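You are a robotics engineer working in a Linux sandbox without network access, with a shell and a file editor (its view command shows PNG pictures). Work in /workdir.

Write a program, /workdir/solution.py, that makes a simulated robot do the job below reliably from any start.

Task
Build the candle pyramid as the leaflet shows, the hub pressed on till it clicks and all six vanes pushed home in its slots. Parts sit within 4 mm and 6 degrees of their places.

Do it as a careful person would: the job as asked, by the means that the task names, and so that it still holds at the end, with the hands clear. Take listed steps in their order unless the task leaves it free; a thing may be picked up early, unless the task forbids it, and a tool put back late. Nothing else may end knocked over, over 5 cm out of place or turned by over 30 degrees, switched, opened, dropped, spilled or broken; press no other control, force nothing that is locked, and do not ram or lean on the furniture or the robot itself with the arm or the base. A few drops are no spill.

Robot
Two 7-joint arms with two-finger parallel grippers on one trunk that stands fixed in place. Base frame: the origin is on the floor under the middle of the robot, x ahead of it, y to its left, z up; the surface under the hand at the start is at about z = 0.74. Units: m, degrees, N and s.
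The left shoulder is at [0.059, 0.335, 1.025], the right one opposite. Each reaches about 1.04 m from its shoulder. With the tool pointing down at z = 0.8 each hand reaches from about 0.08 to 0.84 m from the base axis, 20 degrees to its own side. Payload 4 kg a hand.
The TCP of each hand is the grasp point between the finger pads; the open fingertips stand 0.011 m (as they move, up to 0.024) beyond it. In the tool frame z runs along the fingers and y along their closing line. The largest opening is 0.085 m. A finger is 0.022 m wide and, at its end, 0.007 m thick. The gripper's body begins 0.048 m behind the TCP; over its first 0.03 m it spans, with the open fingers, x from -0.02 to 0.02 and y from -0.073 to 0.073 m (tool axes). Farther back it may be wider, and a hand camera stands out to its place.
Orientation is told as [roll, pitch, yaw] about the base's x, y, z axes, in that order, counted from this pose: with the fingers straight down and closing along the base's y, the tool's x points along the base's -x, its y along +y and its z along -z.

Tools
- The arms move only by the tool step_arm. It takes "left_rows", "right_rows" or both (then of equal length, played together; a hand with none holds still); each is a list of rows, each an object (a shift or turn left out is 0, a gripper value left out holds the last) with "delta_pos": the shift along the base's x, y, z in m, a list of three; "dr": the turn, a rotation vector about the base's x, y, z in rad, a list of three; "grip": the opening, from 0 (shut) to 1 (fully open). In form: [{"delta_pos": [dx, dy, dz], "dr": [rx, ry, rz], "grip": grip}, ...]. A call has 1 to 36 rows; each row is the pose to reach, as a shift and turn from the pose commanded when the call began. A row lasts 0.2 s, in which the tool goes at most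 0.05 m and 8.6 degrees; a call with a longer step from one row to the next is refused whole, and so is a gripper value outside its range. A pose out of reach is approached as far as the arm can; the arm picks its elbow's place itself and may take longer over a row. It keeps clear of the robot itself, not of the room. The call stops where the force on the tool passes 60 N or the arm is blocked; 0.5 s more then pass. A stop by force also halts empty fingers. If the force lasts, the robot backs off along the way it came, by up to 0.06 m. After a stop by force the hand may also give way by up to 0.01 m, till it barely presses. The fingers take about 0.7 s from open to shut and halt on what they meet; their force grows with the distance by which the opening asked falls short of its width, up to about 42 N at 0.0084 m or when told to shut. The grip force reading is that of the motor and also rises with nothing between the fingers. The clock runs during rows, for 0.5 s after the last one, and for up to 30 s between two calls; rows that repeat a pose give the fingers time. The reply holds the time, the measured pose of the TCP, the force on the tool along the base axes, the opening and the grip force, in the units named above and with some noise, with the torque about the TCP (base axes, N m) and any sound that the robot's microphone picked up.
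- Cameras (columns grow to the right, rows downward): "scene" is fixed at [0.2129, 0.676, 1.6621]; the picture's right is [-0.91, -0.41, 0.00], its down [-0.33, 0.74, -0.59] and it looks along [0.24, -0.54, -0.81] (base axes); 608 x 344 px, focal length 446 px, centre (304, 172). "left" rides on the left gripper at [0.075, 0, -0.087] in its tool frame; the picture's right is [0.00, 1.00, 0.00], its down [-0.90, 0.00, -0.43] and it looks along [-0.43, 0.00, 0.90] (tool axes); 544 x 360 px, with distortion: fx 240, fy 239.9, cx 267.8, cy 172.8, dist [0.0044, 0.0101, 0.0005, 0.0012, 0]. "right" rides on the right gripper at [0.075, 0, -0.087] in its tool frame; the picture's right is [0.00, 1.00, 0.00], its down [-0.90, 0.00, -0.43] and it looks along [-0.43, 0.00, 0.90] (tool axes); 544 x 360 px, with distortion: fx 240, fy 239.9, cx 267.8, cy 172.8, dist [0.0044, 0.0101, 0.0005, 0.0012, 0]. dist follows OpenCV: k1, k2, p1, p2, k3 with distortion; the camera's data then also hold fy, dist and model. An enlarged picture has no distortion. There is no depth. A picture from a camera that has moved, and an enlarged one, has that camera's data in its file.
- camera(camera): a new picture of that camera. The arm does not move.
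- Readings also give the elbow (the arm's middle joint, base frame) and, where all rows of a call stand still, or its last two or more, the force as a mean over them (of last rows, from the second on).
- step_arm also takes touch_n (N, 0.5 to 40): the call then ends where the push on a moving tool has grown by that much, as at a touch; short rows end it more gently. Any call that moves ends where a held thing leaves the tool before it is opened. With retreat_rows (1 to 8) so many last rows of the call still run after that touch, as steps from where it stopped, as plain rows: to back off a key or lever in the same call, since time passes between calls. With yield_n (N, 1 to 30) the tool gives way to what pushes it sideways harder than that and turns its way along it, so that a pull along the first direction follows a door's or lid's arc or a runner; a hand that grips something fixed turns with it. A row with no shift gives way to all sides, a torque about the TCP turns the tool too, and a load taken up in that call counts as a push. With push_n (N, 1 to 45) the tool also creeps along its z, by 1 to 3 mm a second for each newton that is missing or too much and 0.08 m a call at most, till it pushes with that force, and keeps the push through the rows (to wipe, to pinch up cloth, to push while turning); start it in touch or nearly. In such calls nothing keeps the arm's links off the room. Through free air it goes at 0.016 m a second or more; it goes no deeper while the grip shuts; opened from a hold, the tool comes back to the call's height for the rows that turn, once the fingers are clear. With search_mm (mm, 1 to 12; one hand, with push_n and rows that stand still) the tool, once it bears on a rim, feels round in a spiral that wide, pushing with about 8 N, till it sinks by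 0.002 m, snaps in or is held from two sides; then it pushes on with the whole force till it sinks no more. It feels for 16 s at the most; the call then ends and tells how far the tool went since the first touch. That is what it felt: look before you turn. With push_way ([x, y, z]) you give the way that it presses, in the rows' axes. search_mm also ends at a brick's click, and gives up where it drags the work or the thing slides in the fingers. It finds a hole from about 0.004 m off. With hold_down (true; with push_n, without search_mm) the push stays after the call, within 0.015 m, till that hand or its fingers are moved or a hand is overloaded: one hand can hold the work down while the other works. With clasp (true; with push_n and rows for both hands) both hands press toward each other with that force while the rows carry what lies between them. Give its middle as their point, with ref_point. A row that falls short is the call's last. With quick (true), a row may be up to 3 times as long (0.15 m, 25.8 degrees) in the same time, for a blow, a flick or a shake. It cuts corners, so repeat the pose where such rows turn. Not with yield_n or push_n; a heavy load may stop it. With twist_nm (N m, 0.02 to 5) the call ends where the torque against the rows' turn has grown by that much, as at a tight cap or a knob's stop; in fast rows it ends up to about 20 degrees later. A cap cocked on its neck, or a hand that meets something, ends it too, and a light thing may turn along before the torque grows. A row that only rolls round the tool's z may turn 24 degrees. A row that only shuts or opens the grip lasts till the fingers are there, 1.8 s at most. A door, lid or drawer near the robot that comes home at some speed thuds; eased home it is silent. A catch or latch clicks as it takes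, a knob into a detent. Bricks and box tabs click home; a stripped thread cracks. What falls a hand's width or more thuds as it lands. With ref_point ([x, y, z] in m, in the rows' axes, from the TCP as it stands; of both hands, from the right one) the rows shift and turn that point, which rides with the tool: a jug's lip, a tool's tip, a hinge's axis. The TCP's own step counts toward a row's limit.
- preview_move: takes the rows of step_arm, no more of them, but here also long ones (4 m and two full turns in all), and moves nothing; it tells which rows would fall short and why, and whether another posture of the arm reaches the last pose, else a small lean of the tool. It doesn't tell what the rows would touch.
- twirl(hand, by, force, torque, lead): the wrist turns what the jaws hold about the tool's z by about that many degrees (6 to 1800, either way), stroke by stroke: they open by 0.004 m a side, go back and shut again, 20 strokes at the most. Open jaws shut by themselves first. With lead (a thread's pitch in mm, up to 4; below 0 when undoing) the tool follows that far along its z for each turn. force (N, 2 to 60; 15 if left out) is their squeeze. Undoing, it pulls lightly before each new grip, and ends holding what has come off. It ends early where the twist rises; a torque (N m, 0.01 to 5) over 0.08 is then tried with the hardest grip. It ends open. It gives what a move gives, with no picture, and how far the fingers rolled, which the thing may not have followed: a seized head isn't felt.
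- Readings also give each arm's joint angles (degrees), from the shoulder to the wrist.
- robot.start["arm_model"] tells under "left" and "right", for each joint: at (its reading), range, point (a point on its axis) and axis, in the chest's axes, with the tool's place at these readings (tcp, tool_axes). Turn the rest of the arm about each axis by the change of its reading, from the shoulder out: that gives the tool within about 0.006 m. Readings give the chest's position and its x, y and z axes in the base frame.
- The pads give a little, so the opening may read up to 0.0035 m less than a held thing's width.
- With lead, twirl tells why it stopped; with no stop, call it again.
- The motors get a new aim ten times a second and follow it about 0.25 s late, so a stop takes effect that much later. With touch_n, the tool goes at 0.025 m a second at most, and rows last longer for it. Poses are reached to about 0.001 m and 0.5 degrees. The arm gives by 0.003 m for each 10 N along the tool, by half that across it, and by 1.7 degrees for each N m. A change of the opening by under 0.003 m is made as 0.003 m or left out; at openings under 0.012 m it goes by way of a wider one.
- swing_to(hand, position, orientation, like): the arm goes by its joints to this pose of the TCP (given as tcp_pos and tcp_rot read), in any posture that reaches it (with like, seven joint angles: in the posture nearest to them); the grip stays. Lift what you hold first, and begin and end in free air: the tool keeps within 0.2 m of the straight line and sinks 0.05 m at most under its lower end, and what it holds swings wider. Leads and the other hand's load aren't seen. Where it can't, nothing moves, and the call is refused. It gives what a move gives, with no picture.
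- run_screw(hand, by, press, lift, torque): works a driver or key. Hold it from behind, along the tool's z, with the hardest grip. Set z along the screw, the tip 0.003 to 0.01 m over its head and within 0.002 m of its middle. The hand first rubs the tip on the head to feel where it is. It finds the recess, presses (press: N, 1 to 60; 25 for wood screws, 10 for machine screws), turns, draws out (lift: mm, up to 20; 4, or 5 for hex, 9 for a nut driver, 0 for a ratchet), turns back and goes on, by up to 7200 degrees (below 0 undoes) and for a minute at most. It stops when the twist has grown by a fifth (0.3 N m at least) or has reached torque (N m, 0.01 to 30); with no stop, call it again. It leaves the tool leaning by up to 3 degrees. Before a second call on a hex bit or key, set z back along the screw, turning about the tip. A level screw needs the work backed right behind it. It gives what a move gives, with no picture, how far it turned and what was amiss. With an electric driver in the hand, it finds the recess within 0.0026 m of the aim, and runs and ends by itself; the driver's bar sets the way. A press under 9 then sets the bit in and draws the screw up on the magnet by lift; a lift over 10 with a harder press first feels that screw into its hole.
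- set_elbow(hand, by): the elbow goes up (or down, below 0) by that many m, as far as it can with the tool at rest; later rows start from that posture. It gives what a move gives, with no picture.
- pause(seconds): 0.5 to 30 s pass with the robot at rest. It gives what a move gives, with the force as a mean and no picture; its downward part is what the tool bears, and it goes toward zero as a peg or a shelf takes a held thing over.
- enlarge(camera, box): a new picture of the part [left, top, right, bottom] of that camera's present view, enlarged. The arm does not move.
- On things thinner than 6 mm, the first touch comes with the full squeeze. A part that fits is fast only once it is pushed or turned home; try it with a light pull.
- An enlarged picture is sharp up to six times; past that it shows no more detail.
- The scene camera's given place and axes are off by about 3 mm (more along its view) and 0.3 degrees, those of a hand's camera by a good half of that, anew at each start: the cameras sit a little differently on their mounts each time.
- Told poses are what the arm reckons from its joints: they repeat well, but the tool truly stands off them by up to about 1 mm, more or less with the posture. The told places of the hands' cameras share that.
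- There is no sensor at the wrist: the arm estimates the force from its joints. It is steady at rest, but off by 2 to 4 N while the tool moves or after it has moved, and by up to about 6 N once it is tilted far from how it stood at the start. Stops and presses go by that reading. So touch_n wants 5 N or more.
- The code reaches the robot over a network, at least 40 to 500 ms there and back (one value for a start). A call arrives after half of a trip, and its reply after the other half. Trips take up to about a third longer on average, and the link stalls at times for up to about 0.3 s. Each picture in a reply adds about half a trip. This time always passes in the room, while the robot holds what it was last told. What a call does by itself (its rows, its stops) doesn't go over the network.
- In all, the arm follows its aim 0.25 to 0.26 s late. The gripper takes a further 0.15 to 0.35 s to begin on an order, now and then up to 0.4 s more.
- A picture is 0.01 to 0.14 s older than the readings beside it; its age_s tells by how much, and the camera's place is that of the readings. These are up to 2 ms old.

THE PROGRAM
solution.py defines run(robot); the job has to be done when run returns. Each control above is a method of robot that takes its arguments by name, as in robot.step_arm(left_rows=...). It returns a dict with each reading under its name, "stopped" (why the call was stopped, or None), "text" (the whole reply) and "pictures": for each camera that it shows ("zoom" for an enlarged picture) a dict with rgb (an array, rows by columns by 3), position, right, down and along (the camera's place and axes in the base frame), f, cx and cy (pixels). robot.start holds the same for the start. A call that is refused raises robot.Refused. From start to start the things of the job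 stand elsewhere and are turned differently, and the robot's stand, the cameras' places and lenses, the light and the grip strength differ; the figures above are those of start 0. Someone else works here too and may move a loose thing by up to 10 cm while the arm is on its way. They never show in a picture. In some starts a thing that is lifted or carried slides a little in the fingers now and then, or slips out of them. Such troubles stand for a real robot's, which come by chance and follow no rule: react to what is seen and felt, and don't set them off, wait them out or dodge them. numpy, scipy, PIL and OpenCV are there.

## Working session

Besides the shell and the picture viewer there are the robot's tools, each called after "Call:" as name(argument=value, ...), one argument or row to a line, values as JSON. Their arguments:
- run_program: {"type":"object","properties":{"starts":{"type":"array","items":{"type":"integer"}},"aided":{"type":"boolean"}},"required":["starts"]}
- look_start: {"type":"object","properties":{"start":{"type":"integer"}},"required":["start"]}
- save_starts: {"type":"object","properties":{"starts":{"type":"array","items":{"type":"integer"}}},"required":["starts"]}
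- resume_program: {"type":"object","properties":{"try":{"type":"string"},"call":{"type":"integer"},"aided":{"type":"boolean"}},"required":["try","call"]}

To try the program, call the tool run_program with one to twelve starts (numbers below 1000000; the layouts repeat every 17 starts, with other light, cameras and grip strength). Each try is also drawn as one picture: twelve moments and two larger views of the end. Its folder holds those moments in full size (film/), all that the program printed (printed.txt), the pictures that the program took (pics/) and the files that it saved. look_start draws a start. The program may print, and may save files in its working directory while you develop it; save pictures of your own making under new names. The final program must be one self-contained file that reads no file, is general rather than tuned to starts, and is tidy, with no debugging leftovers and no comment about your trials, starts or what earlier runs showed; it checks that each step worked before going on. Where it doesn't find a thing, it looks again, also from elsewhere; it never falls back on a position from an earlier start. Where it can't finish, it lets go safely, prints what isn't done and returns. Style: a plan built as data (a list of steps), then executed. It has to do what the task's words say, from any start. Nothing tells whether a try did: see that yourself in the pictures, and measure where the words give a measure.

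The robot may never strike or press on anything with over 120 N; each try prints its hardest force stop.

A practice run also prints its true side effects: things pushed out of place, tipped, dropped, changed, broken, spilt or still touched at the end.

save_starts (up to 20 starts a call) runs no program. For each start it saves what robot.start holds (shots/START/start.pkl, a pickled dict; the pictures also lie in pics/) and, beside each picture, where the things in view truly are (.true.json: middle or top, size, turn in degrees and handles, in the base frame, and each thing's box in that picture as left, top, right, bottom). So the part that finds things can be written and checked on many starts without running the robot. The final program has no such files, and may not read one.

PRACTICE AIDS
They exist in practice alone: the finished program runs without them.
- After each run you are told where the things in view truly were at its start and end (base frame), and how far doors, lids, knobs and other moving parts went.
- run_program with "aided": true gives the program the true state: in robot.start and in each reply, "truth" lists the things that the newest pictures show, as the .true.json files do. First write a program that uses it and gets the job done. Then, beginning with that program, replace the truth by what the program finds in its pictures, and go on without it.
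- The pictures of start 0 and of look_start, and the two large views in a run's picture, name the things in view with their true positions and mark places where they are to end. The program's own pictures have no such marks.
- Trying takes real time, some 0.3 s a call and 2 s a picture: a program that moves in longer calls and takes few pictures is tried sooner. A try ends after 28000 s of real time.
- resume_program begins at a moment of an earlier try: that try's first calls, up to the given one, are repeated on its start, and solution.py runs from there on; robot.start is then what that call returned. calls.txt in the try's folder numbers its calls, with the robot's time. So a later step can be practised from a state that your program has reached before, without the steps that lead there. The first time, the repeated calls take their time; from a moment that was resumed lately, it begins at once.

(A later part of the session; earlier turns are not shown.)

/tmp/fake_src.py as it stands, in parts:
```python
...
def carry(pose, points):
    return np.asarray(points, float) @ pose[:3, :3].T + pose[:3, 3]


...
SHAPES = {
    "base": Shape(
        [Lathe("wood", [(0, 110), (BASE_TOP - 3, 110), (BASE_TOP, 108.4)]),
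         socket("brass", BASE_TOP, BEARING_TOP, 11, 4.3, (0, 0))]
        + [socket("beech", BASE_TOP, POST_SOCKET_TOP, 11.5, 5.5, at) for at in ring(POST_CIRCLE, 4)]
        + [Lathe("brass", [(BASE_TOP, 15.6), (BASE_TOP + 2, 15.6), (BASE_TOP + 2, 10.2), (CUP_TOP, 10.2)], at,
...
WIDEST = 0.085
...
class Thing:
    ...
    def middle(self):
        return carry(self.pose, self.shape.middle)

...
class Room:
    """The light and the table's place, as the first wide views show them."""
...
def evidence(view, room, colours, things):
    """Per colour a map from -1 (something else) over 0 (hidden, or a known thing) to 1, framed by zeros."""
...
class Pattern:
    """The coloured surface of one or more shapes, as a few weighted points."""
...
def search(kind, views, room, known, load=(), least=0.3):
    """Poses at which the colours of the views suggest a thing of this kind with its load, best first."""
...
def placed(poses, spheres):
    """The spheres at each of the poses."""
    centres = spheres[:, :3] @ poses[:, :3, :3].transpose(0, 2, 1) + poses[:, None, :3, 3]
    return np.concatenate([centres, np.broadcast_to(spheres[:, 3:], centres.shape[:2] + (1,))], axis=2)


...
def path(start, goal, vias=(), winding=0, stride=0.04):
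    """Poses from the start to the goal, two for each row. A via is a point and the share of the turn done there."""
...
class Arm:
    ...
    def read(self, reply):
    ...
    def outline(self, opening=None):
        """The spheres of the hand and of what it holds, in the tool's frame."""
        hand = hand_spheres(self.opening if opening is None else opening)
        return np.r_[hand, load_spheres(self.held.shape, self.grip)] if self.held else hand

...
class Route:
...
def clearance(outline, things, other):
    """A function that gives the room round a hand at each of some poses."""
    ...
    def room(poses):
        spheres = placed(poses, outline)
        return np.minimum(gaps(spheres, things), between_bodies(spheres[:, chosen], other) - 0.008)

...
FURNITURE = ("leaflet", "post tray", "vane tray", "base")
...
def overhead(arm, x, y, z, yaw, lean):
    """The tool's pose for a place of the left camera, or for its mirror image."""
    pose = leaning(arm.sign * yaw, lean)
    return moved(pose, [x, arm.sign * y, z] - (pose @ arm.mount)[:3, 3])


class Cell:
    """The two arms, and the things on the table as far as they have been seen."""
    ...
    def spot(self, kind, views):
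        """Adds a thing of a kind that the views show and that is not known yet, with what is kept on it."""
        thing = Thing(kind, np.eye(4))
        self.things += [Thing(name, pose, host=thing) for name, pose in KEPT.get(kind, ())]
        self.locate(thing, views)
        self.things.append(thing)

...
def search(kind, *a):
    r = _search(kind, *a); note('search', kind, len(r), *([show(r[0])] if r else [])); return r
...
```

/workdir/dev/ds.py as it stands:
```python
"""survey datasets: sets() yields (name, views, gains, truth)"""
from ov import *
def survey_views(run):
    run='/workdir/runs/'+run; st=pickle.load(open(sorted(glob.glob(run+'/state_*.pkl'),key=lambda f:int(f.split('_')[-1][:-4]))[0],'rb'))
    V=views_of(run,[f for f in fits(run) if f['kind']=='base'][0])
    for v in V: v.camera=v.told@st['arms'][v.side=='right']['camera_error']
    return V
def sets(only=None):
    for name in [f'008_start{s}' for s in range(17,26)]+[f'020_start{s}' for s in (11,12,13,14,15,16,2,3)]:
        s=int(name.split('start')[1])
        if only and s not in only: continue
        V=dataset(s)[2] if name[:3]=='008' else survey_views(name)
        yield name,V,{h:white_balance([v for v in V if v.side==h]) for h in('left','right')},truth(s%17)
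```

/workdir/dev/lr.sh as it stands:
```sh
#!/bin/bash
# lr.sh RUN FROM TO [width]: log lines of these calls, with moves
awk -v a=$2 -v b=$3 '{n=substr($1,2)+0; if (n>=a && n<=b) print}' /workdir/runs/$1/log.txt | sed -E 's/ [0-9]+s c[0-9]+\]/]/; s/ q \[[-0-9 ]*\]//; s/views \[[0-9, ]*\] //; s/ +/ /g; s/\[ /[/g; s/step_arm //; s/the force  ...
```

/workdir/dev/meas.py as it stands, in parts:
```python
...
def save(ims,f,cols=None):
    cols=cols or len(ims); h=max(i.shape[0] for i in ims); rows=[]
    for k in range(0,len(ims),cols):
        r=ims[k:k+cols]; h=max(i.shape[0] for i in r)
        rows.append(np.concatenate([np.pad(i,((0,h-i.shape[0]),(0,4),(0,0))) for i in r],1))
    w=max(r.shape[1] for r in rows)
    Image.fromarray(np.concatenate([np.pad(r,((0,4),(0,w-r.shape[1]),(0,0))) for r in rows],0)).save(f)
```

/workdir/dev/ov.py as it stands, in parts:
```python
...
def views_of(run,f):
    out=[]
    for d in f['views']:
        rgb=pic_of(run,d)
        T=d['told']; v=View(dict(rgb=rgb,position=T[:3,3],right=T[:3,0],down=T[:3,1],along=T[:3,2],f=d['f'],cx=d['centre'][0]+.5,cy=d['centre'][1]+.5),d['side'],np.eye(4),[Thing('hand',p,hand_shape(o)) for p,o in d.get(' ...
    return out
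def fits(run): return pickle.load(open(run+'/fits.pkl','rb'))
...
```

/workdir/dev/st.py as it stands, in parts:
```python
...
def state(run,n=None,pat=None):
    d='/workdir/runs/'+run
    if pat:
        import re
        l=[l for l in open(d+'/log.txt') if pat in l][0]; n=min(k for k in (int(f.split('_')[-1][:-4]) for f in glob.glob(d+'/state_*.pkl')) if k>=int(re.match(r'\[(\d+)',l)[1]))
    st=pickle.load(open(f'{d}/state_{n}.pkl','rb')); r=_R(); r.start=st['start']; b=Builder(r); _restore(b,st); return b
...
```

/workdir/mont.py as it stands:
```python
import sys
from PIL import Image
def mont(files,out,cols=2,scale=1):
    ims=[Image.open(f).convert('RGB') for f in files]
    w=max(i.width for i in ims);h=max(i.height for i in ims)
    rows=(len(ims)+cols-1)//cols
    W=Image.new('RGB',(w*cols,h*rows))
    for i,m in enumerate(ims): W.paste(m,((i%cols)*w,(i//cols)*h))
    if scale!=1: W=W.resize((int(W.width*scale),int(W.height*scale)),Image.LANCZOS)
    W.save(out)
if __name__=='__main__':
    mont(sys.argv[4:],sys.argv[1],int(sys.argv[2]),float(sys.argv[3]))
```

```bash
cd /workdir && cat src/s4_search.py; grep -E "score|search" runs/035_start65/log.txt | grep tree | cut -c1-100 | head -12
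```

```text
# ---------------------------------------------------------------- finding by colour

# Mean and spread of hue (from yellow toward red), chroma and log brightness, once the table is a standard green.
TABLE_GREEN = np.array([125.0, 145.0, 105.0])
COLOURS = {
    "table": ((-23.5, 0.34, 4.95), (4.5, 0.045, 0.28)),
    "wood": ((40.5, 0.44, 4.55), (4.5, 0.07, 0.36)),
    "paper": ((0.0, 0.05, 5.45), (60.0, 0.06, 0.2)),
    "red": ((79.0, 0.88, 4.3), (4.5, 0.18, 0.4)),
    "wax": ((18.0, 1.0, 5.0), (4.0, 0.22, 0.4)),
    "brass": ((16.0, 0.75, 5.0), (7.0, 0.35, 0.45)),
    "beech": ((27.0, 0.55, 5.0), (4.0, 0.16, 0.37)),
    "maple": ((24.0, 0.48, 5.1), (4.0, 0.12, 0.35)),
    "veneer": ((17.0, 0.28, 5.15), (5.5, 0.16, 0.4)),
    "straw": ((14.0, 0.8, 5.2), (3.5, 0.13, 0.3)),
    "leaf": ((-25.5, 0.87, 5.05), (5.0, 0.14, 0.35)),
    "fir": ((-42.0, 0.62, 4.55), (4.0, 0.13, 0.3)),
}


class Room:
    """The light and the table's place, as the first wide views show them."""

    def __init__(self, views):
        self.gains = {side: white_balance([view for view in views if view.side == side]) for side in ("left", "right")}
        spots = np.array([[(x / 100, y / 100, TABLE) for y in range(-85, 86)] for x in range(10, 70)])
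        green = sum(sample(evidence(view, self, ["table"], ())[0], view.project(spots)[0] + 1) for view in views).clip(-1, 1)
        width = round(TABLE_SIZE[1] * 100)
        near, side = max(itertools.product(range(30), range(spots.shape[1] - width)),
                         key=lambda corner: green[corner[0]:, corner[1]:corner[1] + width].sum())
        self.corner, self.overhang = spots[near, side, :2] - 0.005, 0.0

    def on_table(self, points, margin=0.0):
        """Which points are over the table, or overhang its near edge no farther than a fallen part may."""
        offsets = points[..., :2] - self.corner
        return np.all((offsets > [margin - self.overhang, margin]) & (offsets < TABLE_SIZE - margin), axis=-1)


def white_balance(views):
    """The gains that turn the table in these views into the standard green."""
    pixels = np.concatenate([view.rgb[::4, ::4].reshape(-1, 3) for view in views]).astype(float)
    green = (pixels[:, 1] ** 2 > 1.25 * pixels[:, 0] * pixels[:, 2]) & (pixels[:, 1] > np.maximum(pixels[:, 0], 60))
    return TABLE_GREEN / np.median(pixels[green], axis=0) if green.sum() > 100 else np.ones(3)


def covered(view, things):
    """The pixels that the hands and the things take up, apart from the dark faces that parts may lie on."""
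    mask = np.zeros(view.rgb.shape[:2], np.uint8)
    for thing in [*view.hands, *things]:
        for solid in thing.shape.solids:
            pixels, depth = view.project(carry(thing.pose, solid.corners))
            if solid.colour not in ("wood", "fir") and (depth > 0.01).sum() > 2:
                cv2.fillConvexPoly(mask, cv2.convexHull(np.rint(pixels[depth > 0.01]).astype(np.int32)), 1)
    return cv2.dilate(mask, np.ones((5, 5), np.uint8)) > 0


def evidence(view, room, colours, things):
    """Per colour a map from -1 (something else) over 0 (hidden, or a known thing) to 1, framed by zeros."""
    logs = np.log(cv2.GaussianBlur(view.rgb, (0, 0), 0.7).astype(np.float32) * room.gains[view.side].astype(np.float32) + 10)
    redness, yellowness = logs[..., 0] - logs[..., 1], logs[..., 1] - logs[..., 2]
    features = np.degrees(np.arctan2(redness, yellowness)), np.hypot(redness, yellowness), logs[..., 1]

    def likelihood(colour):
        return sum(-0.5 * ((feature - mean) / spread) ** 2 - float(np.log(spread))
                   for feature, mean, spread in zip(features, *COLOURS[colour]))

    ground = {name: likelihood(name) for name in ("table", "wood")}
    seen, maps = ~covered(view, things), []
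    for colour in colours:
        rival = np.max([value for name, value in ground.items() if name != colour], axis=0).clip(-4.0)
        maps.append(np.pad(np.clip((likelihood(colour) - rival) / 2, -1, 1) * seen, 1))
    return np.maximum(maps, np.max(maps, axis=0).clip(None, 0)).astype(np.float32)


class Pattern:
    """The coloured surface of one or more shapes, as a few weighted points."""

    def __init__(self, members, rng):
        found = [(shape.surface(min(0.008, shape.reach / 14)), pose) for shape, pose in members]
        points = np.concatenate([carry(pose, part[0]) for part, pose in found])
        normals = np.concatenate([part[1] @ pose[:3, :3].T for part, pose in found])
        colours = np.concatenate([part[2] for part, _ in found])
        self.colours = [name for name in COLOURS if np.sum(colours == name) > 12]
        groups = [rng.permutation(np.flatnonzero(colours == name))[:200 // len(self.colours)] for name in self.colours]
        chosen = np.concatenate(groups)
        self.points, self.normals = points[chosen].astype(np.float32), normals[chosen].astype(np.float32)
        self.colour = np.repeat(np.arange(len(groups)), [len(group) for group in groups])

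    def scores(self, poses, views, maps, every=1):
        """For each pose how much of the views bears it out, above all in its weakest colour."""
        points, normals, colour = self.points[::every], self.normals[::every], self.colour[::every]
        weights, total = np.eye(len(self.colours), dtype=np.float32)[colour], 0.0
        for view, table in zip(views, maps):
            seen = (inverse(view.camera) @ poses).astype(np.float32)
            place = [seen[:, k, :3] @ points.T + seen[:, k, 3:] for k in range(3)]
            depth = np.maximum(place[2], 0.05)
            area = -sum(place[k] * (seen[:, k, :3] @ normals.T) for k in range(3)) / depth ** 3
            u, v = (np.clip(flat / depth * float(view.f) + float(centre) + 1.5, 0, size + 1).astype(np.int32)
                    for flat, centre, size in zip(place, view.centre, view.size))
            total = total + (table[colour, v, u] * area.clip(0)) @ weights * (view.camera[2, 3] - TABLE) ** 2
        total = total / weights.sum(axis=0)
        return 2 * (total.min(axis=1) + total.mean(axis=1))


def spins(vectors):
    poses = np.tile(np.eye(4), (len(vectors), 1, 1))
    poses[:, :3, :3] = Rotation.from_rotvec(vectors).as_matrix()
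    return poses


def levels(things):
    """The heights at which a loose part may lie: on the table, on a tray or the base, or on the turntable."""
    return [TABLE, TRAY_TOP] + [thing.pose[2, 3] + DISC_TOP * MM for thing in things if thing.kind == "turntable" and thing.built]


def search(kind, views, room, known, load=(), least=0.3):
    """Poses at which the colours of the views suggest a thing of this kind with its load, best first."""
    rng, shape, loose = np.random.default_rng(len(views)), SHAPES[kind], kind in RESTS
    pattern = Pattern([(LEAFLET_MARGIN if kind == "leaflet" else shape, np.eye(4)), *load], rng)
    lifts = np.array(levels(known)) - TABLE
    maps = [evidence(view, room, pattern.colours, known) for view in views]
    for view, table in zip(views, maps) if loose else ():
        pixels = np.argwhere(table.max(axis=0) > 0)
        table[(slice(None), *pixels[~room.on_table(view.on_level(pixels[:, ::-1] - 1, TABLE))].T)] = 0

    def settled(poses, lift):
        lowest = (poses[:, 2, :3] @ shape.corners.T).min(axis=1) + poses[:, 2, 3]
        poses[:, 2, 3] += TABLE + np.clip(lift(lowest - TABLE), 0, (lifts[-1] + MM) * loose) - lowest
        return poses

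    # Each guess puts a point of the pattern on the ray of a pixel that has its colour.
    guesses = []
    for view, table in zip(views, maps):
        for colour in range(len(pattern.colours)):
            pixels = np.argwhere(table[colour] > 0.5)[:, ::-1] - 1
            count = min(len(pixels), 5000 // len(views) // len(pattern.colours))
            if count:
                tilts, yaws, rolls = np.radians(rng.choice(RESTS.get(kind, (0,)), count)), *rng.uniform(0, 7, (2, count))
                rolls = np.sign(tilts)[:, None] * [np.pi / 2, 0, 0] if kind == "vane" else rolls[:, None] * UP
                poses = spins(yaws[:, None] * UP) @ spins(tilts[:, None] * [0, 1, 0]) @ spins(rolls)
                poses = settled(poses, lambda height: rng.choice(lifts, len(height)))
                anchors = pattern.points[rng.choice(np.flatnonzero(pattern.colour == colour), count)]
                anchors = (poses[:, :3, :3] @ anchors[..., None])[..., 0] + poses[:, :3, 3]
                poses[:, :3, 3] += view.on_level(pixels[rng.choice(len(pixels), count)], anchors[:, 2:]) - anchors
                guesses.append(poses[room.on_table(poses[:, :3, 3])])
    if not sum(len(poses) for poses in guesses):
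        return []
    poses = np.concatenate(guesses)
    poses = poses[np.argsort(-pattern.scores(poses, views, maps, every=4))[:32]]

    # Each of the best guesses then climbs by itself.
    for size in np.geomspace(1.0, 0.08, 16):
        draws = rng.normal(size=(len(poses), 10, 6)) * size * (np.arange(10) > 0)[:, None]
        draws = (draws * (rng.random(draws.shape) < 0.6)).reshape(-1, 6)
        children = np.repeat(poses, 10, axis=0)
        middles = children[:, :3, :3] @ shape.middle + children[:, :3, 3]
        children = spins(draws[:, 3:] * [0.2 * loose, 0.2 * loose, 0.35]) @ children
        children[:, :3, 3] = middles - children[:, :3, :3] @ shape.middle + draws[:, :3] * min(0.25 * shape.reach, 0.03)
        children = settled(children, lambda height: height)
        scores = (pattern.scores(children, views, maps) * room.on_table(middles)).reshape(-1, 10)
        poses, scores = children[10 * np.arange(len(poses)) + scores.argmax(axis=1)], scores.max(axis=1)
        if size < 0.4:
            order = np.argsort(-scores)[:16]
            poses, scores = poses[order], scores[order]
    note("score", kind, "%.2f" % scores[0])
    return list(poses[scores > max(least, 0.7 * scores[0])])


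def standing(pose, shape, level):
    """The pose raised or lowered till its lowest point is at that level."""
    return moved(pose, UP * (level - carry(pose, shape.corners)[:, 2].min()))


def fit_turned(kind, pose, views, loose, others, reach):
    """A fit that also tries all turns of a part with sockets or slots, and takes the nearest of those alike."""
    match = fit(SHAPES[kind], pose, views, loose(pose), others, reach)
    if kind not in TURNS:
        return match
    marks, period = TURNS[kind]
    tries = [match.pose @ turn("z", yaw) for yaw in np.arange(-period / 2, period / 2, 7.5)]
    best = max((fit(marks, pose, views, freedom([0.3] * 3, [0.1, 0.1, 3], pose), others, 0.003) for pose in tries),
               key=lambda match: match.quality * min(match.count, 60))
    return fit(SHAPES[kind], best.pose, views, freedom([0.5] * 3, [0.5] * 3, best.pose), others, 0.002)


def identify(kind, guesses, views, others):
    """The best edge fit of a loose part near the guessed poses, in any of the ways it can rest."""
    shape = SHAPES[kind]
    points, _, colours = shape.surface(shape.reach / 8)
    heart = points[np.isin(colours, list(COLOURS))].mean(axis=0)

    def loose(pose):
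        return freedom([3] * 3, [5] * 3, pose @ shift(*heart))

    tries = []
    for pose in guesses:
        if all(angle(pose[:3, 2], other[:3, 2]) > 8 or length(pose[:3, 3] - other[:3, 3]) > 0.005 for other in tries):
            tries.append(pose)
    tries, place = tries[:5], carry(guesses[0], heart)
    sight = sum(unit(view.camera[:3, 3] - place) for view in views)
    for tilt, level in itertools.product(RESTS[kind], levels(others)) if shape.reach < 0.05 else ():
        for yaw in range(0, 360, 20 if tilt else 360):
            pose = standing(turn("z", yaw) @ turn("y", tilt), shape, level)
            offset = place - carry(pose, heart)
            if abs(offset[2]) < 0.012:
                tries.append(moved(pose, offset - sight * offset[2] / sight[2]))
    best = max((fit(shape, pose, views, loose(pose), others, 0.008) for pose in tries), key=lambda match: match.quality)
    return fit_turned(kind, best.pose, views, loose, others, 0.005)
[20 35s c6] score tree 0.00
[20 35s c6] search tree 0
[42 71s c12] score tree -0.41
[42 71s c12] search tree 0
[64 108s c19] score tree 0.00
[64 108s c19] search tree 0
[88 148s c26] score tree -0.40
[88 148s c26] search tree 0
[112 186s c32] score tree -2.74
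[112 186s c32] search tree 0
[132 223s c38] search tree 0
[152 257s c44] score tree -0.71
```

```bash
cd /workdir && ls runs/035_start65/pics | head -40 | tr '\n' ' '; python3 mont.py pics/m.png 4 0.75 $(ls runs/035_start65/pics/*_zoom.png | sort -t/ -k4 -n | head -8); cat dev/s1.py | head -30
```

```text
000_left.json 000_left.png 000_right.json 000_right.png 000_scene.json 000_scene.png 009_zoom.json 009_zoom.png 011_zoom.json 011_zoom.png 014_zoom.json 014_zoom.png 019_zoom.json 019_zoom.png 021_zoom.json 021_zoom.png 024_zoom.json 024_zoom.png 034_zoom.json 034_zoom.png 036_zoom.json 036_zoom.png 039_zoom.json 039_zoom.png 044_zoom.json 044_zoom.png 046_zoom.json 046_zoom.png 049_zoom.json 049_zoom.png 051_zoom.json 051_zoom.png 062_zoom.json 062_zoom.png 064_zoom.json 064_zoom.png 067_zoom.json 067_zoom.png 072_zoom.json 072_zoom.png from ds import *
only=[int(a) for a in sys.argv[1:]]
NAMES={'turntable':'pyramid turntable','skep':'skep figure','tree':'apple tree figure'}
for name,V,g,tr in sets(only):
    t0=time.time(); c=Cell.__new__(Cell); c.things=[]; c.decoys=[]; c.room=Room(V); out=[]; t={x['name']:x for x in tr}
    for kind in (*FURNITURE,'hub','turntable','tree','skep'):
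        try:
            r=search(kind,V,c.room,c.things) if kind in RESTS else None
            c.spot(kind,V)
        except Trouble as e: out.append(kind+' NONE'); continue
        if kind in NAMES and NAMES[kind] in t: out.append('%s %.0f (%.2f)'%(kind,1000*length(c.first(kind).middle()-t[NAMES[kind]]['centre']),r[0][1]))
        elif r: out.append('%s %s (%.2f)'%(kind,c.first(kind).middle().round(2),r[0][1]))
    pickle.dump([(x.kind,x.pose,c.things.index(x.host) if x.host else None) for x in c.things],open(f'/tmp/lay{int(name.split("start")[1])%17}.pkl','wb'))
    print(name[9:],c.room.corner.round(3),*out,'%.0fs'%(time.time()-t0),flush=True)
```

View /workdir/pics/m.png

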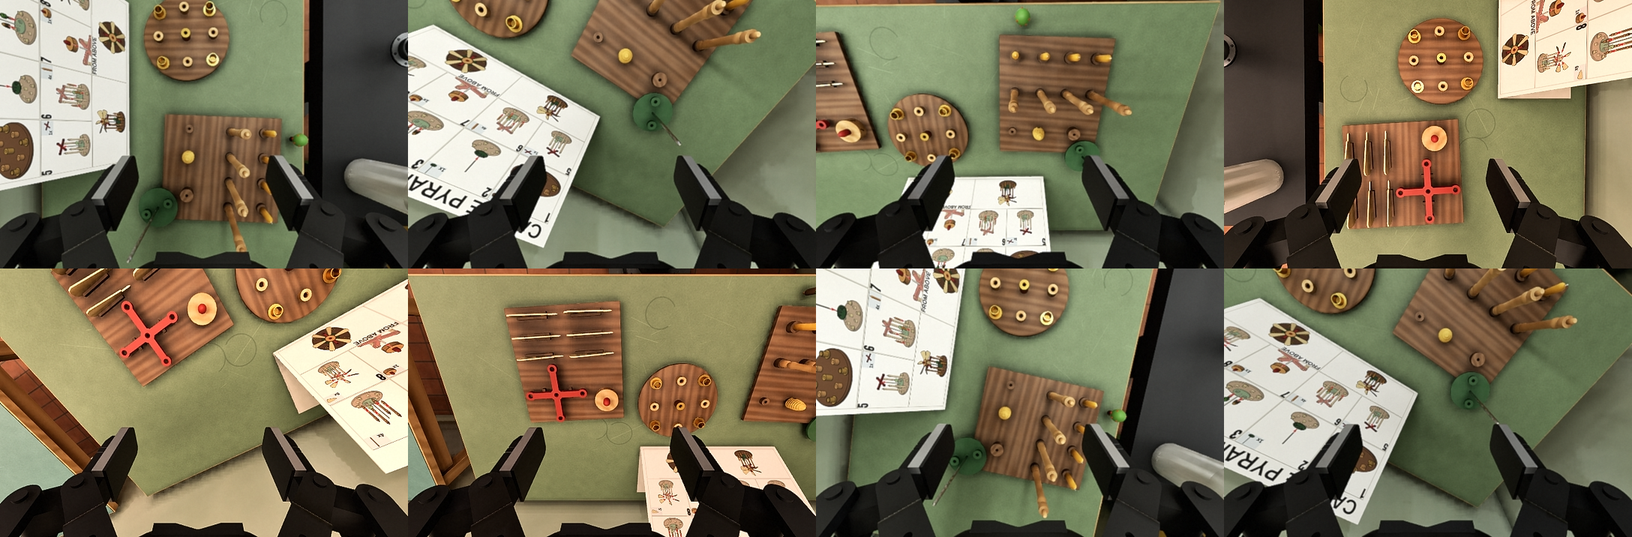

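```bash
cd /workdir && for d in runs/034_start5* runs/035_start6*; do echo -n "$(basename $d): $(awk '/score|search/{exit} {print}' $d/log.txt | tail -1 | cut -c1-4) $(grep -m1 -n 'search leaflet' $d/log.txt | cut -d[ -f2 | cut -c1-3); "; done; echo; dev/lr.sh 035_start65 0 20 130 | head -22; cat dev/ds.py
```

```text
034_start52: [20  20 ; 034_start53: [20  20 ; 034_start54: [20  20 ; 034_start55: [20  20 ; 034_start56: [20  20 ; 034_start57: [20  20 ; 034_start58: [20  20 ; 034_start59: [20  20 ; 035_start60: [20  20 ; 035_start61: [20  20 ; 035_start62: [20  20 ; 035_start63: [20  20 ; 035_start64: [20  20 ; 035_start65: [20  20 ; 035_start66: [20  20 ; 035_start67: [20  20 ; 
[1] . left 2 [0.442 0.128 1.0803] [-0.1 0.0 0.1] F [0.6 0.1 -1.7] w 0.0853 
[2] . swing_to left 0 {'hand': 'left'} [0.4532 0.4722 1.1765] [0.1 -0.1 120.1] F [-0.1 -1.5 -2.0] w 0.0853 
[3] . right 3 [0.4706 -0.2719 1.0799] [0.0 -0.1 0.0] F [-1.5 -0.3 -2.6] w 0.0853 
[4] . swing_to right 0 {'hand': 'right'} [0.4535 -0.4719 1.1768] [0.0 0.2 -120.1] F [-1.0 -1.1 -2.7] w 0.0853 
[5] . left 1 1.0 [0.4533 0.4722 1.1763] [0.1 -0.1 120.1] F [1.1 -0.9 -1.0] w 0.0853 
[6] . left 8 [0.4793 0.2323 1.1089] [-0.3 25.1 89.9] F [-1.5 0.6 0.3] w 0.0853 
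[8] . left 12 [0.5997 0.2849 1.1075] [0.1 5.2 30.3] F [1.1 0.9 -0.1] w 0.0853 
[10] . left 7 [0.3984 0.2206 1.1272] [0.1 4.7 -0.4] F [2.1 -1.8 -0.3] w 0.0853 
[12] . left 17 [0.4533 0.4725 1.1766] [0.1 0.3 120.3] F [1.2 -2.3 -0.7] w 0.0853 
[13] . right 1 1.0 [0.4538 -0.4717 1.1764] [0.0 0.2 -120.0] F [-1.7 0.1 0.8] w 0.0853 
[14] . right 8 [0.4801 -0.2303 1.1082] [0.1 24.8 -89.9] F [-0.5 -0.4 -0.1] w 0.0853 
[16] . right 12 [0.5978 -0.2833 1.1057] [-0.2 5.2 -30.1] F [-0.6 1.2 -1.1] w 0.0853 
[18] . right 7 [0.3963 -0.22 1.1258] [-0.1 4.9 0.0] F [-0.5 -1.9 -1.1] w 0.0853 
[20] . right 17 [0.4543 -0.4725 1.1762] [0.1 0.0 -120.1] F [-0.1 -1.0 -1.7] w 0.0853 
[20] score leaflet 2.29
[20] search leaflet 11 [756.45 280.22 740. ] tilt 0.0@0 yaw -50.5
[20] fit leaflet q 0.04 n 339 moved [0.63 0.36 -0.01] [-0. 0. -0.05] -> [0.63 0.45 -0.01] tilt 0.0@63 yaw -0.1
[20] fit leaflet q 0.09 n 413 moved [-2.69 -4.2 -0.03] [0.01 0. -1.94] -> [756.39 278.14 739.98] tilt 0.0@-84 yaw -52.4
[20] fit leaflet q 0.09 n 409 moved [0.37 -3.01 0.02] [0. 0. -0.06] -> [757.28 273.34 740.02] tilt 0.0@-67 yaw -51.7
[20] fit leaflet q 0.08 n 454 moved [0.14 1.91 -0.01] [-0. 0. -0.01] -> [779.05 292.03 739.99] tilt 0.0@0 yaw -53.8
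[20] fit leaflet q 0.11 n 454 moved [4.52 2.24 -0.02] [0. 0. 1.57] -> [792.77 297.16 739.98] tilt 0.0@-26 yaw -57.7
[20] fit leaflet q 0.11 n 404 moved [2.67 -0.23 0.01] [0. 0. 1.06] -> [768.45 275.14 740.01] tilt 0.0@-83 yaw -51.2
"""survey datasets: sets() yields (name, views, gains, truth)"""
from ov import *
def survey_views(run):
    run='/workdir/runs/'+run; st=pickle.load(open(sorted(glob.glob(run+'/state_*.pkl'),key=lambda f:int(f.split('_')[-1][:-4]))[0],'rb'))
    V=views_of(run,[f for f in fits(run) if f['kind']=='base'][0])
    for v in V: v.camera=v.told@st['arms'][v.side=='right']['camera_error']
    return V
def sets(only=None):
    for name in [f'008_start{s}' for s in range(17,26)]+[f'020_start{s}' for s in (11,12,13,14,15,16,2,3)]:
        s=int(name.split('start')[1])
        if only and s not in only: continue
        V=dataset(s)[2] if name[:3]=='008' else survey_views(name)
        yield name,V,{h:white_balance([v for v in V if v.side==h]) for h in('left','right')},truth(s%17)
```

```bash
cd /workdir && python3 - <<'E'
import glob,re
for d in sorted(glob.glob('runs/03[0145]_start*')):
    L=open(d+'/log.txt').read().splitlines(); out={}
    for l in L:
        if 'STEP' in l: break
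        if 'search leaflet' in l: out={}
        m=re.search(r'fit (leaflet|post tray|vane tray|base) q (\S+)',l)
        if m: out[m[1]]=max(out.get(m[1],0),float(m[2]))
        m=re.search(r'score (hub|turntable|tree|skep) (\S+)',l)
        if m: out[m[1]]=float(m[2])
    print(d[5:8],d[-2:],*out.values(),end=' | ')
E
cd dev; cat > /tmp/sv.py <<'E'
import sys; sys.path.insert(0,'/workdir/dev')
from rt import *
b=state('035_start60',pat='STEP turntable'); L,R=b.arms
for y in (0.55,0.52,0.5,0.48,0.46):
  for lean in (25,15):
    p=overhead(L,0.48,y,1.22,90,lean); print(y,lean,(clearance(L.outline(WIDEST),[],R.parked)(p[None])*1000).round(),(placed(p[None],L.outline(WIDEST))[0][:,[1,3]].sum(1).max()).round(3),end='; ')
E
python3 /tmp/sv.py
```

```text
030 41 0.68 0.47 0.46 0.51 1.95 3.41 5.34 4.26 | 030 42 0.78 0.37 0.39 0.41 2.05 3.4 4.56 3.15 | 030 43 0.72 0.5 0.49 0.47 1.82 2.59 5.55 2.22 | 030 44 0.53 0.48 0.55 0.54 2.31 2.67 4.36 5.75 | 030 45 0.62 0.5 0.5 0.46 1.93 3.12 5.5 2.4 | 030 46 0.59 0.52 0.45 0.48 1.82 5.21 1.9 5.24 | 030 47 0.71 0.42 0.49 0.59 1.53 5.04 4.0 5.3 | 030 48 0.66 0.42 0.43 0.52 1.85 4.58 2.47 5.29 | 031 42 0.74 0.36 0.39 0.42 1.75 3.27 5.07 2.93 | 031 45 0.67 0.51 0.51 0.46 2.05 3.16 5.61 2.51 | 031 46 0.6 0.51 0.45 0.48 1.84 5.43 1.71 5.18 | 031 47 0.71 0.46 0.47 0.57 1.51 5.0 4.1 5.31 | 031 48 0.69 0.4 0.41 0.51 1.64 4.57 2.52 5.35 | 031 49 0.71 0.47 0.42 0.43 1.7 2.9 4.14 4.63 | 031 50 0.55 0.45 0.39 0.44 1.63 4.25 1.83 2.8 | 031 51 0.55 0.49 0.45 0.42 1.47 4.46 3.13 4.44 | 034 52 0.53 0.46 0.48 0.43 1.69 3.33 3.35 3.7 | 034 53 0.6 0.44 0.43 0.44 2.01 2.1 2.46 4.67 | 034 54 0.63 0.5 0.45 0.52 2.1 4.04 3.64 5.7 | 034 55 0.59 0.51 0.46 0.45 1.37 3.8 4.64 4.14 | 034 56 0.65 0.46 0.46 0.46 1.87 5.18 4.73 5.19 | 034 57 0.53 0.41 0.5 0.51 1.19 5.21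 5.21 3.59 | 034 58 0.76 0.49 0.47 0.54 1.52 3.41 5.12 4.22 | 034 59 0.58 0.42 0.36 0.34 1.4 3.24 4.81 3.0 | 035 60 0.75 0.46 0.45 0.52 1.54 2.73 5.54 2.7 | 035 61 0.56 0.42 0.49 0.41 1.49 3.09 4.34 2.43 | 035 62 0.5 0.45 0.5 0.46 0.28 2.67 5.07 5.0 | 035 63 0.64 0.41 0.45 0.55 1.75 5.44 2.02 5.1 | 035 64 0.58 0.47 0.45 0.5 1.66 4.94 3.74 5.07 | 035 65 0.69 0.48 0.57 0.52 1.35 4.1 1.91 5.1 | 035 66 0.71 0.5 0.43 0.44 1.87 2.69 4.23 4.34 | 035 67 0.85 0.52 0.48 0.57 1.78 4.27 1.75 3.2 | 0.55 25 [-8.] 0.768; 0.55 15 [24.] 0.736; 0.52 25 [22.] 0.738; 0.52 15 [40.] 0.706; 0.5 25 [40.] 0.718; 0.5 15 [40.] 0.686; 0.48 25 [40.] 0.698; 0.48 15 [40.] 0.666; 0.46 25 [40.] 0.678; 0.46 15 [40.] 0.646; 
```

```bash
cd /workdir/dev && cat > sv.py <<'E'
"""sv.py RUN KIND [k]: redo the k-th survey's search offline"""
from ov import *
def survey_sets(run):
    run='/workdir/runs/'+run; seen={}
    for f in fits(run):
        if f['kind']=='leaflet': seen.setdefault(f['call'],f)
    return [views_of(run,f) for f in seen.values()]
def redo(V,upto):
    c=Cell.__new__(Cell); c.things=[]; c.decoys=[]; c.arms=[]; c.room=Room(V)
    for kind in (*FURNITURE,'hub','turntable','tree','skep'):
        if kind==upto: return c
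        try: c.spot(kind,V)
        except Trouble as e: print(e)
if __name__=='__main__':
    V=survey_sets(sys.argv[1])[int(sys.argv[3]) if len(sys.argv)>3 else 0]; kind=sys.argv[2]; c=redo(V,kind); print(c.room.corner,c.room.gains)
    print([(t.kind,t.middle().round(3).tolist()) for t in c.things if not t.host])
    r=search(kind,V,c.room,c.things,least=-9); print(len(r),[carry(p,SHAPES[kind].middle).round(3) for p in r[:1]])
    cols=Pattern([(SHAPES[kind],np.eye(4))],np.random.default_rng(0)).colours; ims=[]
    for v in V:
        e=evidence(v,c.room,cols,c.things).max(0)[1:-1,1:-1]; im=v.rgb.copy(); im[e>0.3]=(255,0,255); im[e==0]//=2; ims.append(im)
    save(ims,'/workdir/pics/m.png',3)
E
python3 sv.py 035_start65 tree
```

```text
[ 0.385 -0.505] {'left': array([1.1161, 1.1328, 1.1413]), 'right': array([0.7716, 0.8101, 0.6863])}
[('leaflet', [0.846, 0.213, 0.868]), ('post tray', [0.429, 0.307, 0.756]), ('vane tray', [0.422, -0.322, 0.753]), ('base', [0.518, -0.03, 0.758]), ('hub', [0.507, -0.228, 0.764]), ('turntable', [0.588, 0.419, 0.849])]
0 []
```

View /workdir/pics/m.png

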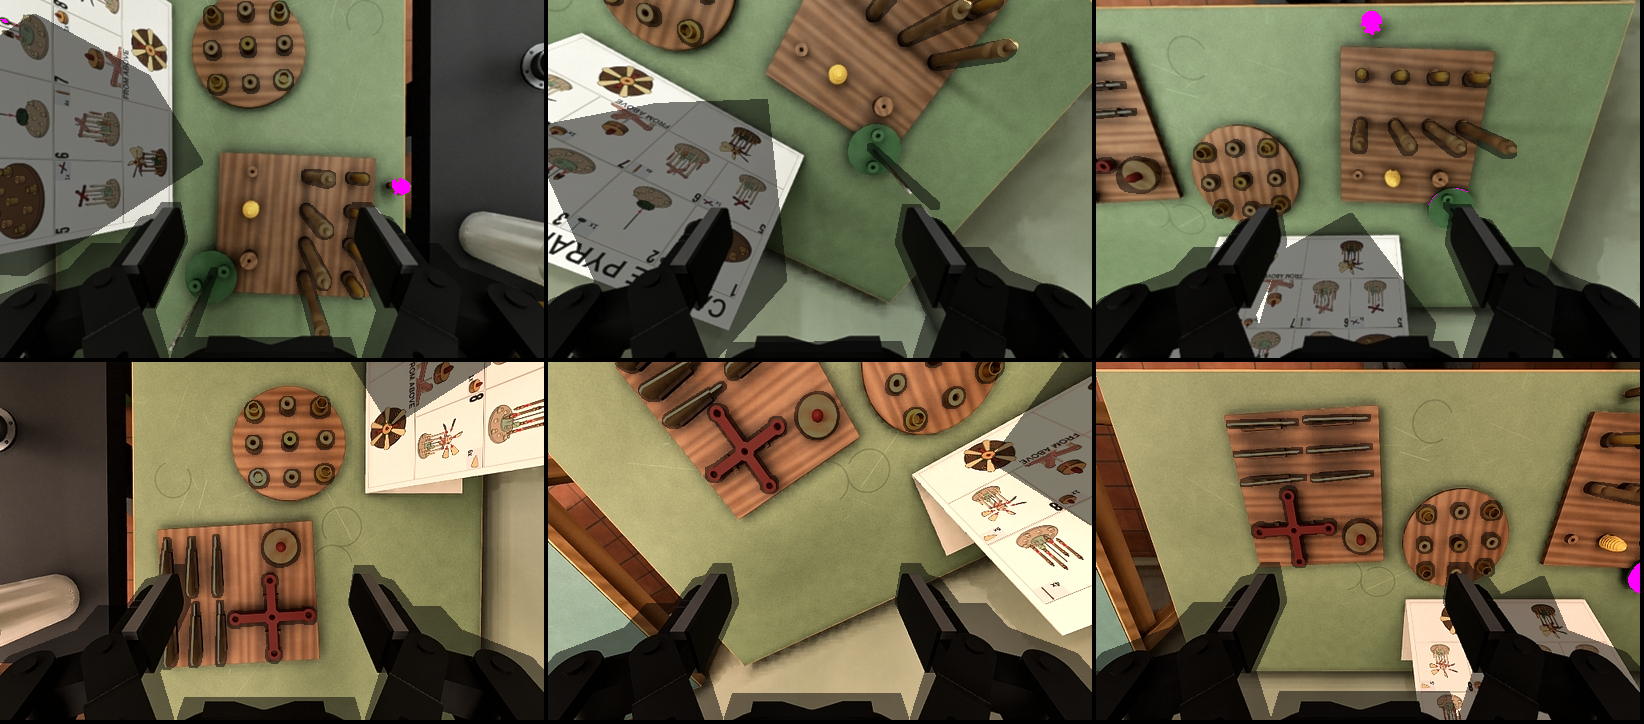

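```bash
cd /workdir && wc -l src/*.py && ls dev runs | head -100
```

```text
   294 src/s1_geometry.py
   125 src/s2_shapes.py
   224 src/s3_fit.py
   210 src/s4_search.py
   257 src/s5_arms.py
   321 src/s6_cell.py
   333 src/s7_plan.py
   601 src/s8_job.py
  2365 total
dev:
base.py
dbg.py
dbg2.py
dl.sh
drop.py
ds.py
e3.py
e4.py
e5.py
ed.py
fake.py
fake0.py
fh.py
flat.py
gr.py
h1.py
h2.py
h3.py
kin0.py
lay
lf.sh
lg.sh
lib.py
lr.sh
meas.py
o2.py
o3.py
o4.py
o5.py
old_s7.txt
ov.py
p1.py
p2.py
p3.py
p4.py
prof.py
pv.py
q1.py
r1.py
r2.py
r3.py
r4.py
refine.py
rt.py
s1.py
s2.py
s3.py
sm.py
st.py
sv.py
t1.py
t10.py
t11.py
t12.py
t2.py
t3.py
t4.py
t5.py
t6.py
t7.py
t8.py
t9.py
vf.py
vp.py
vs.py
vt.py
wrap.py
x1.py
x2.py
x3.py
x4.py
x5.py
x6.py
x_push.py

runs:
002_start6
003_start0
004_start0
005_start2
005_start3
005_start4
005_start6
005_start7
005_start8
006_start0
007_start1
007_start10
007_start5
007_start9
008_start17
008_start18
008_start19
008_start20
008_start21
008_start22
008_start23
008_start24
008_start25
```

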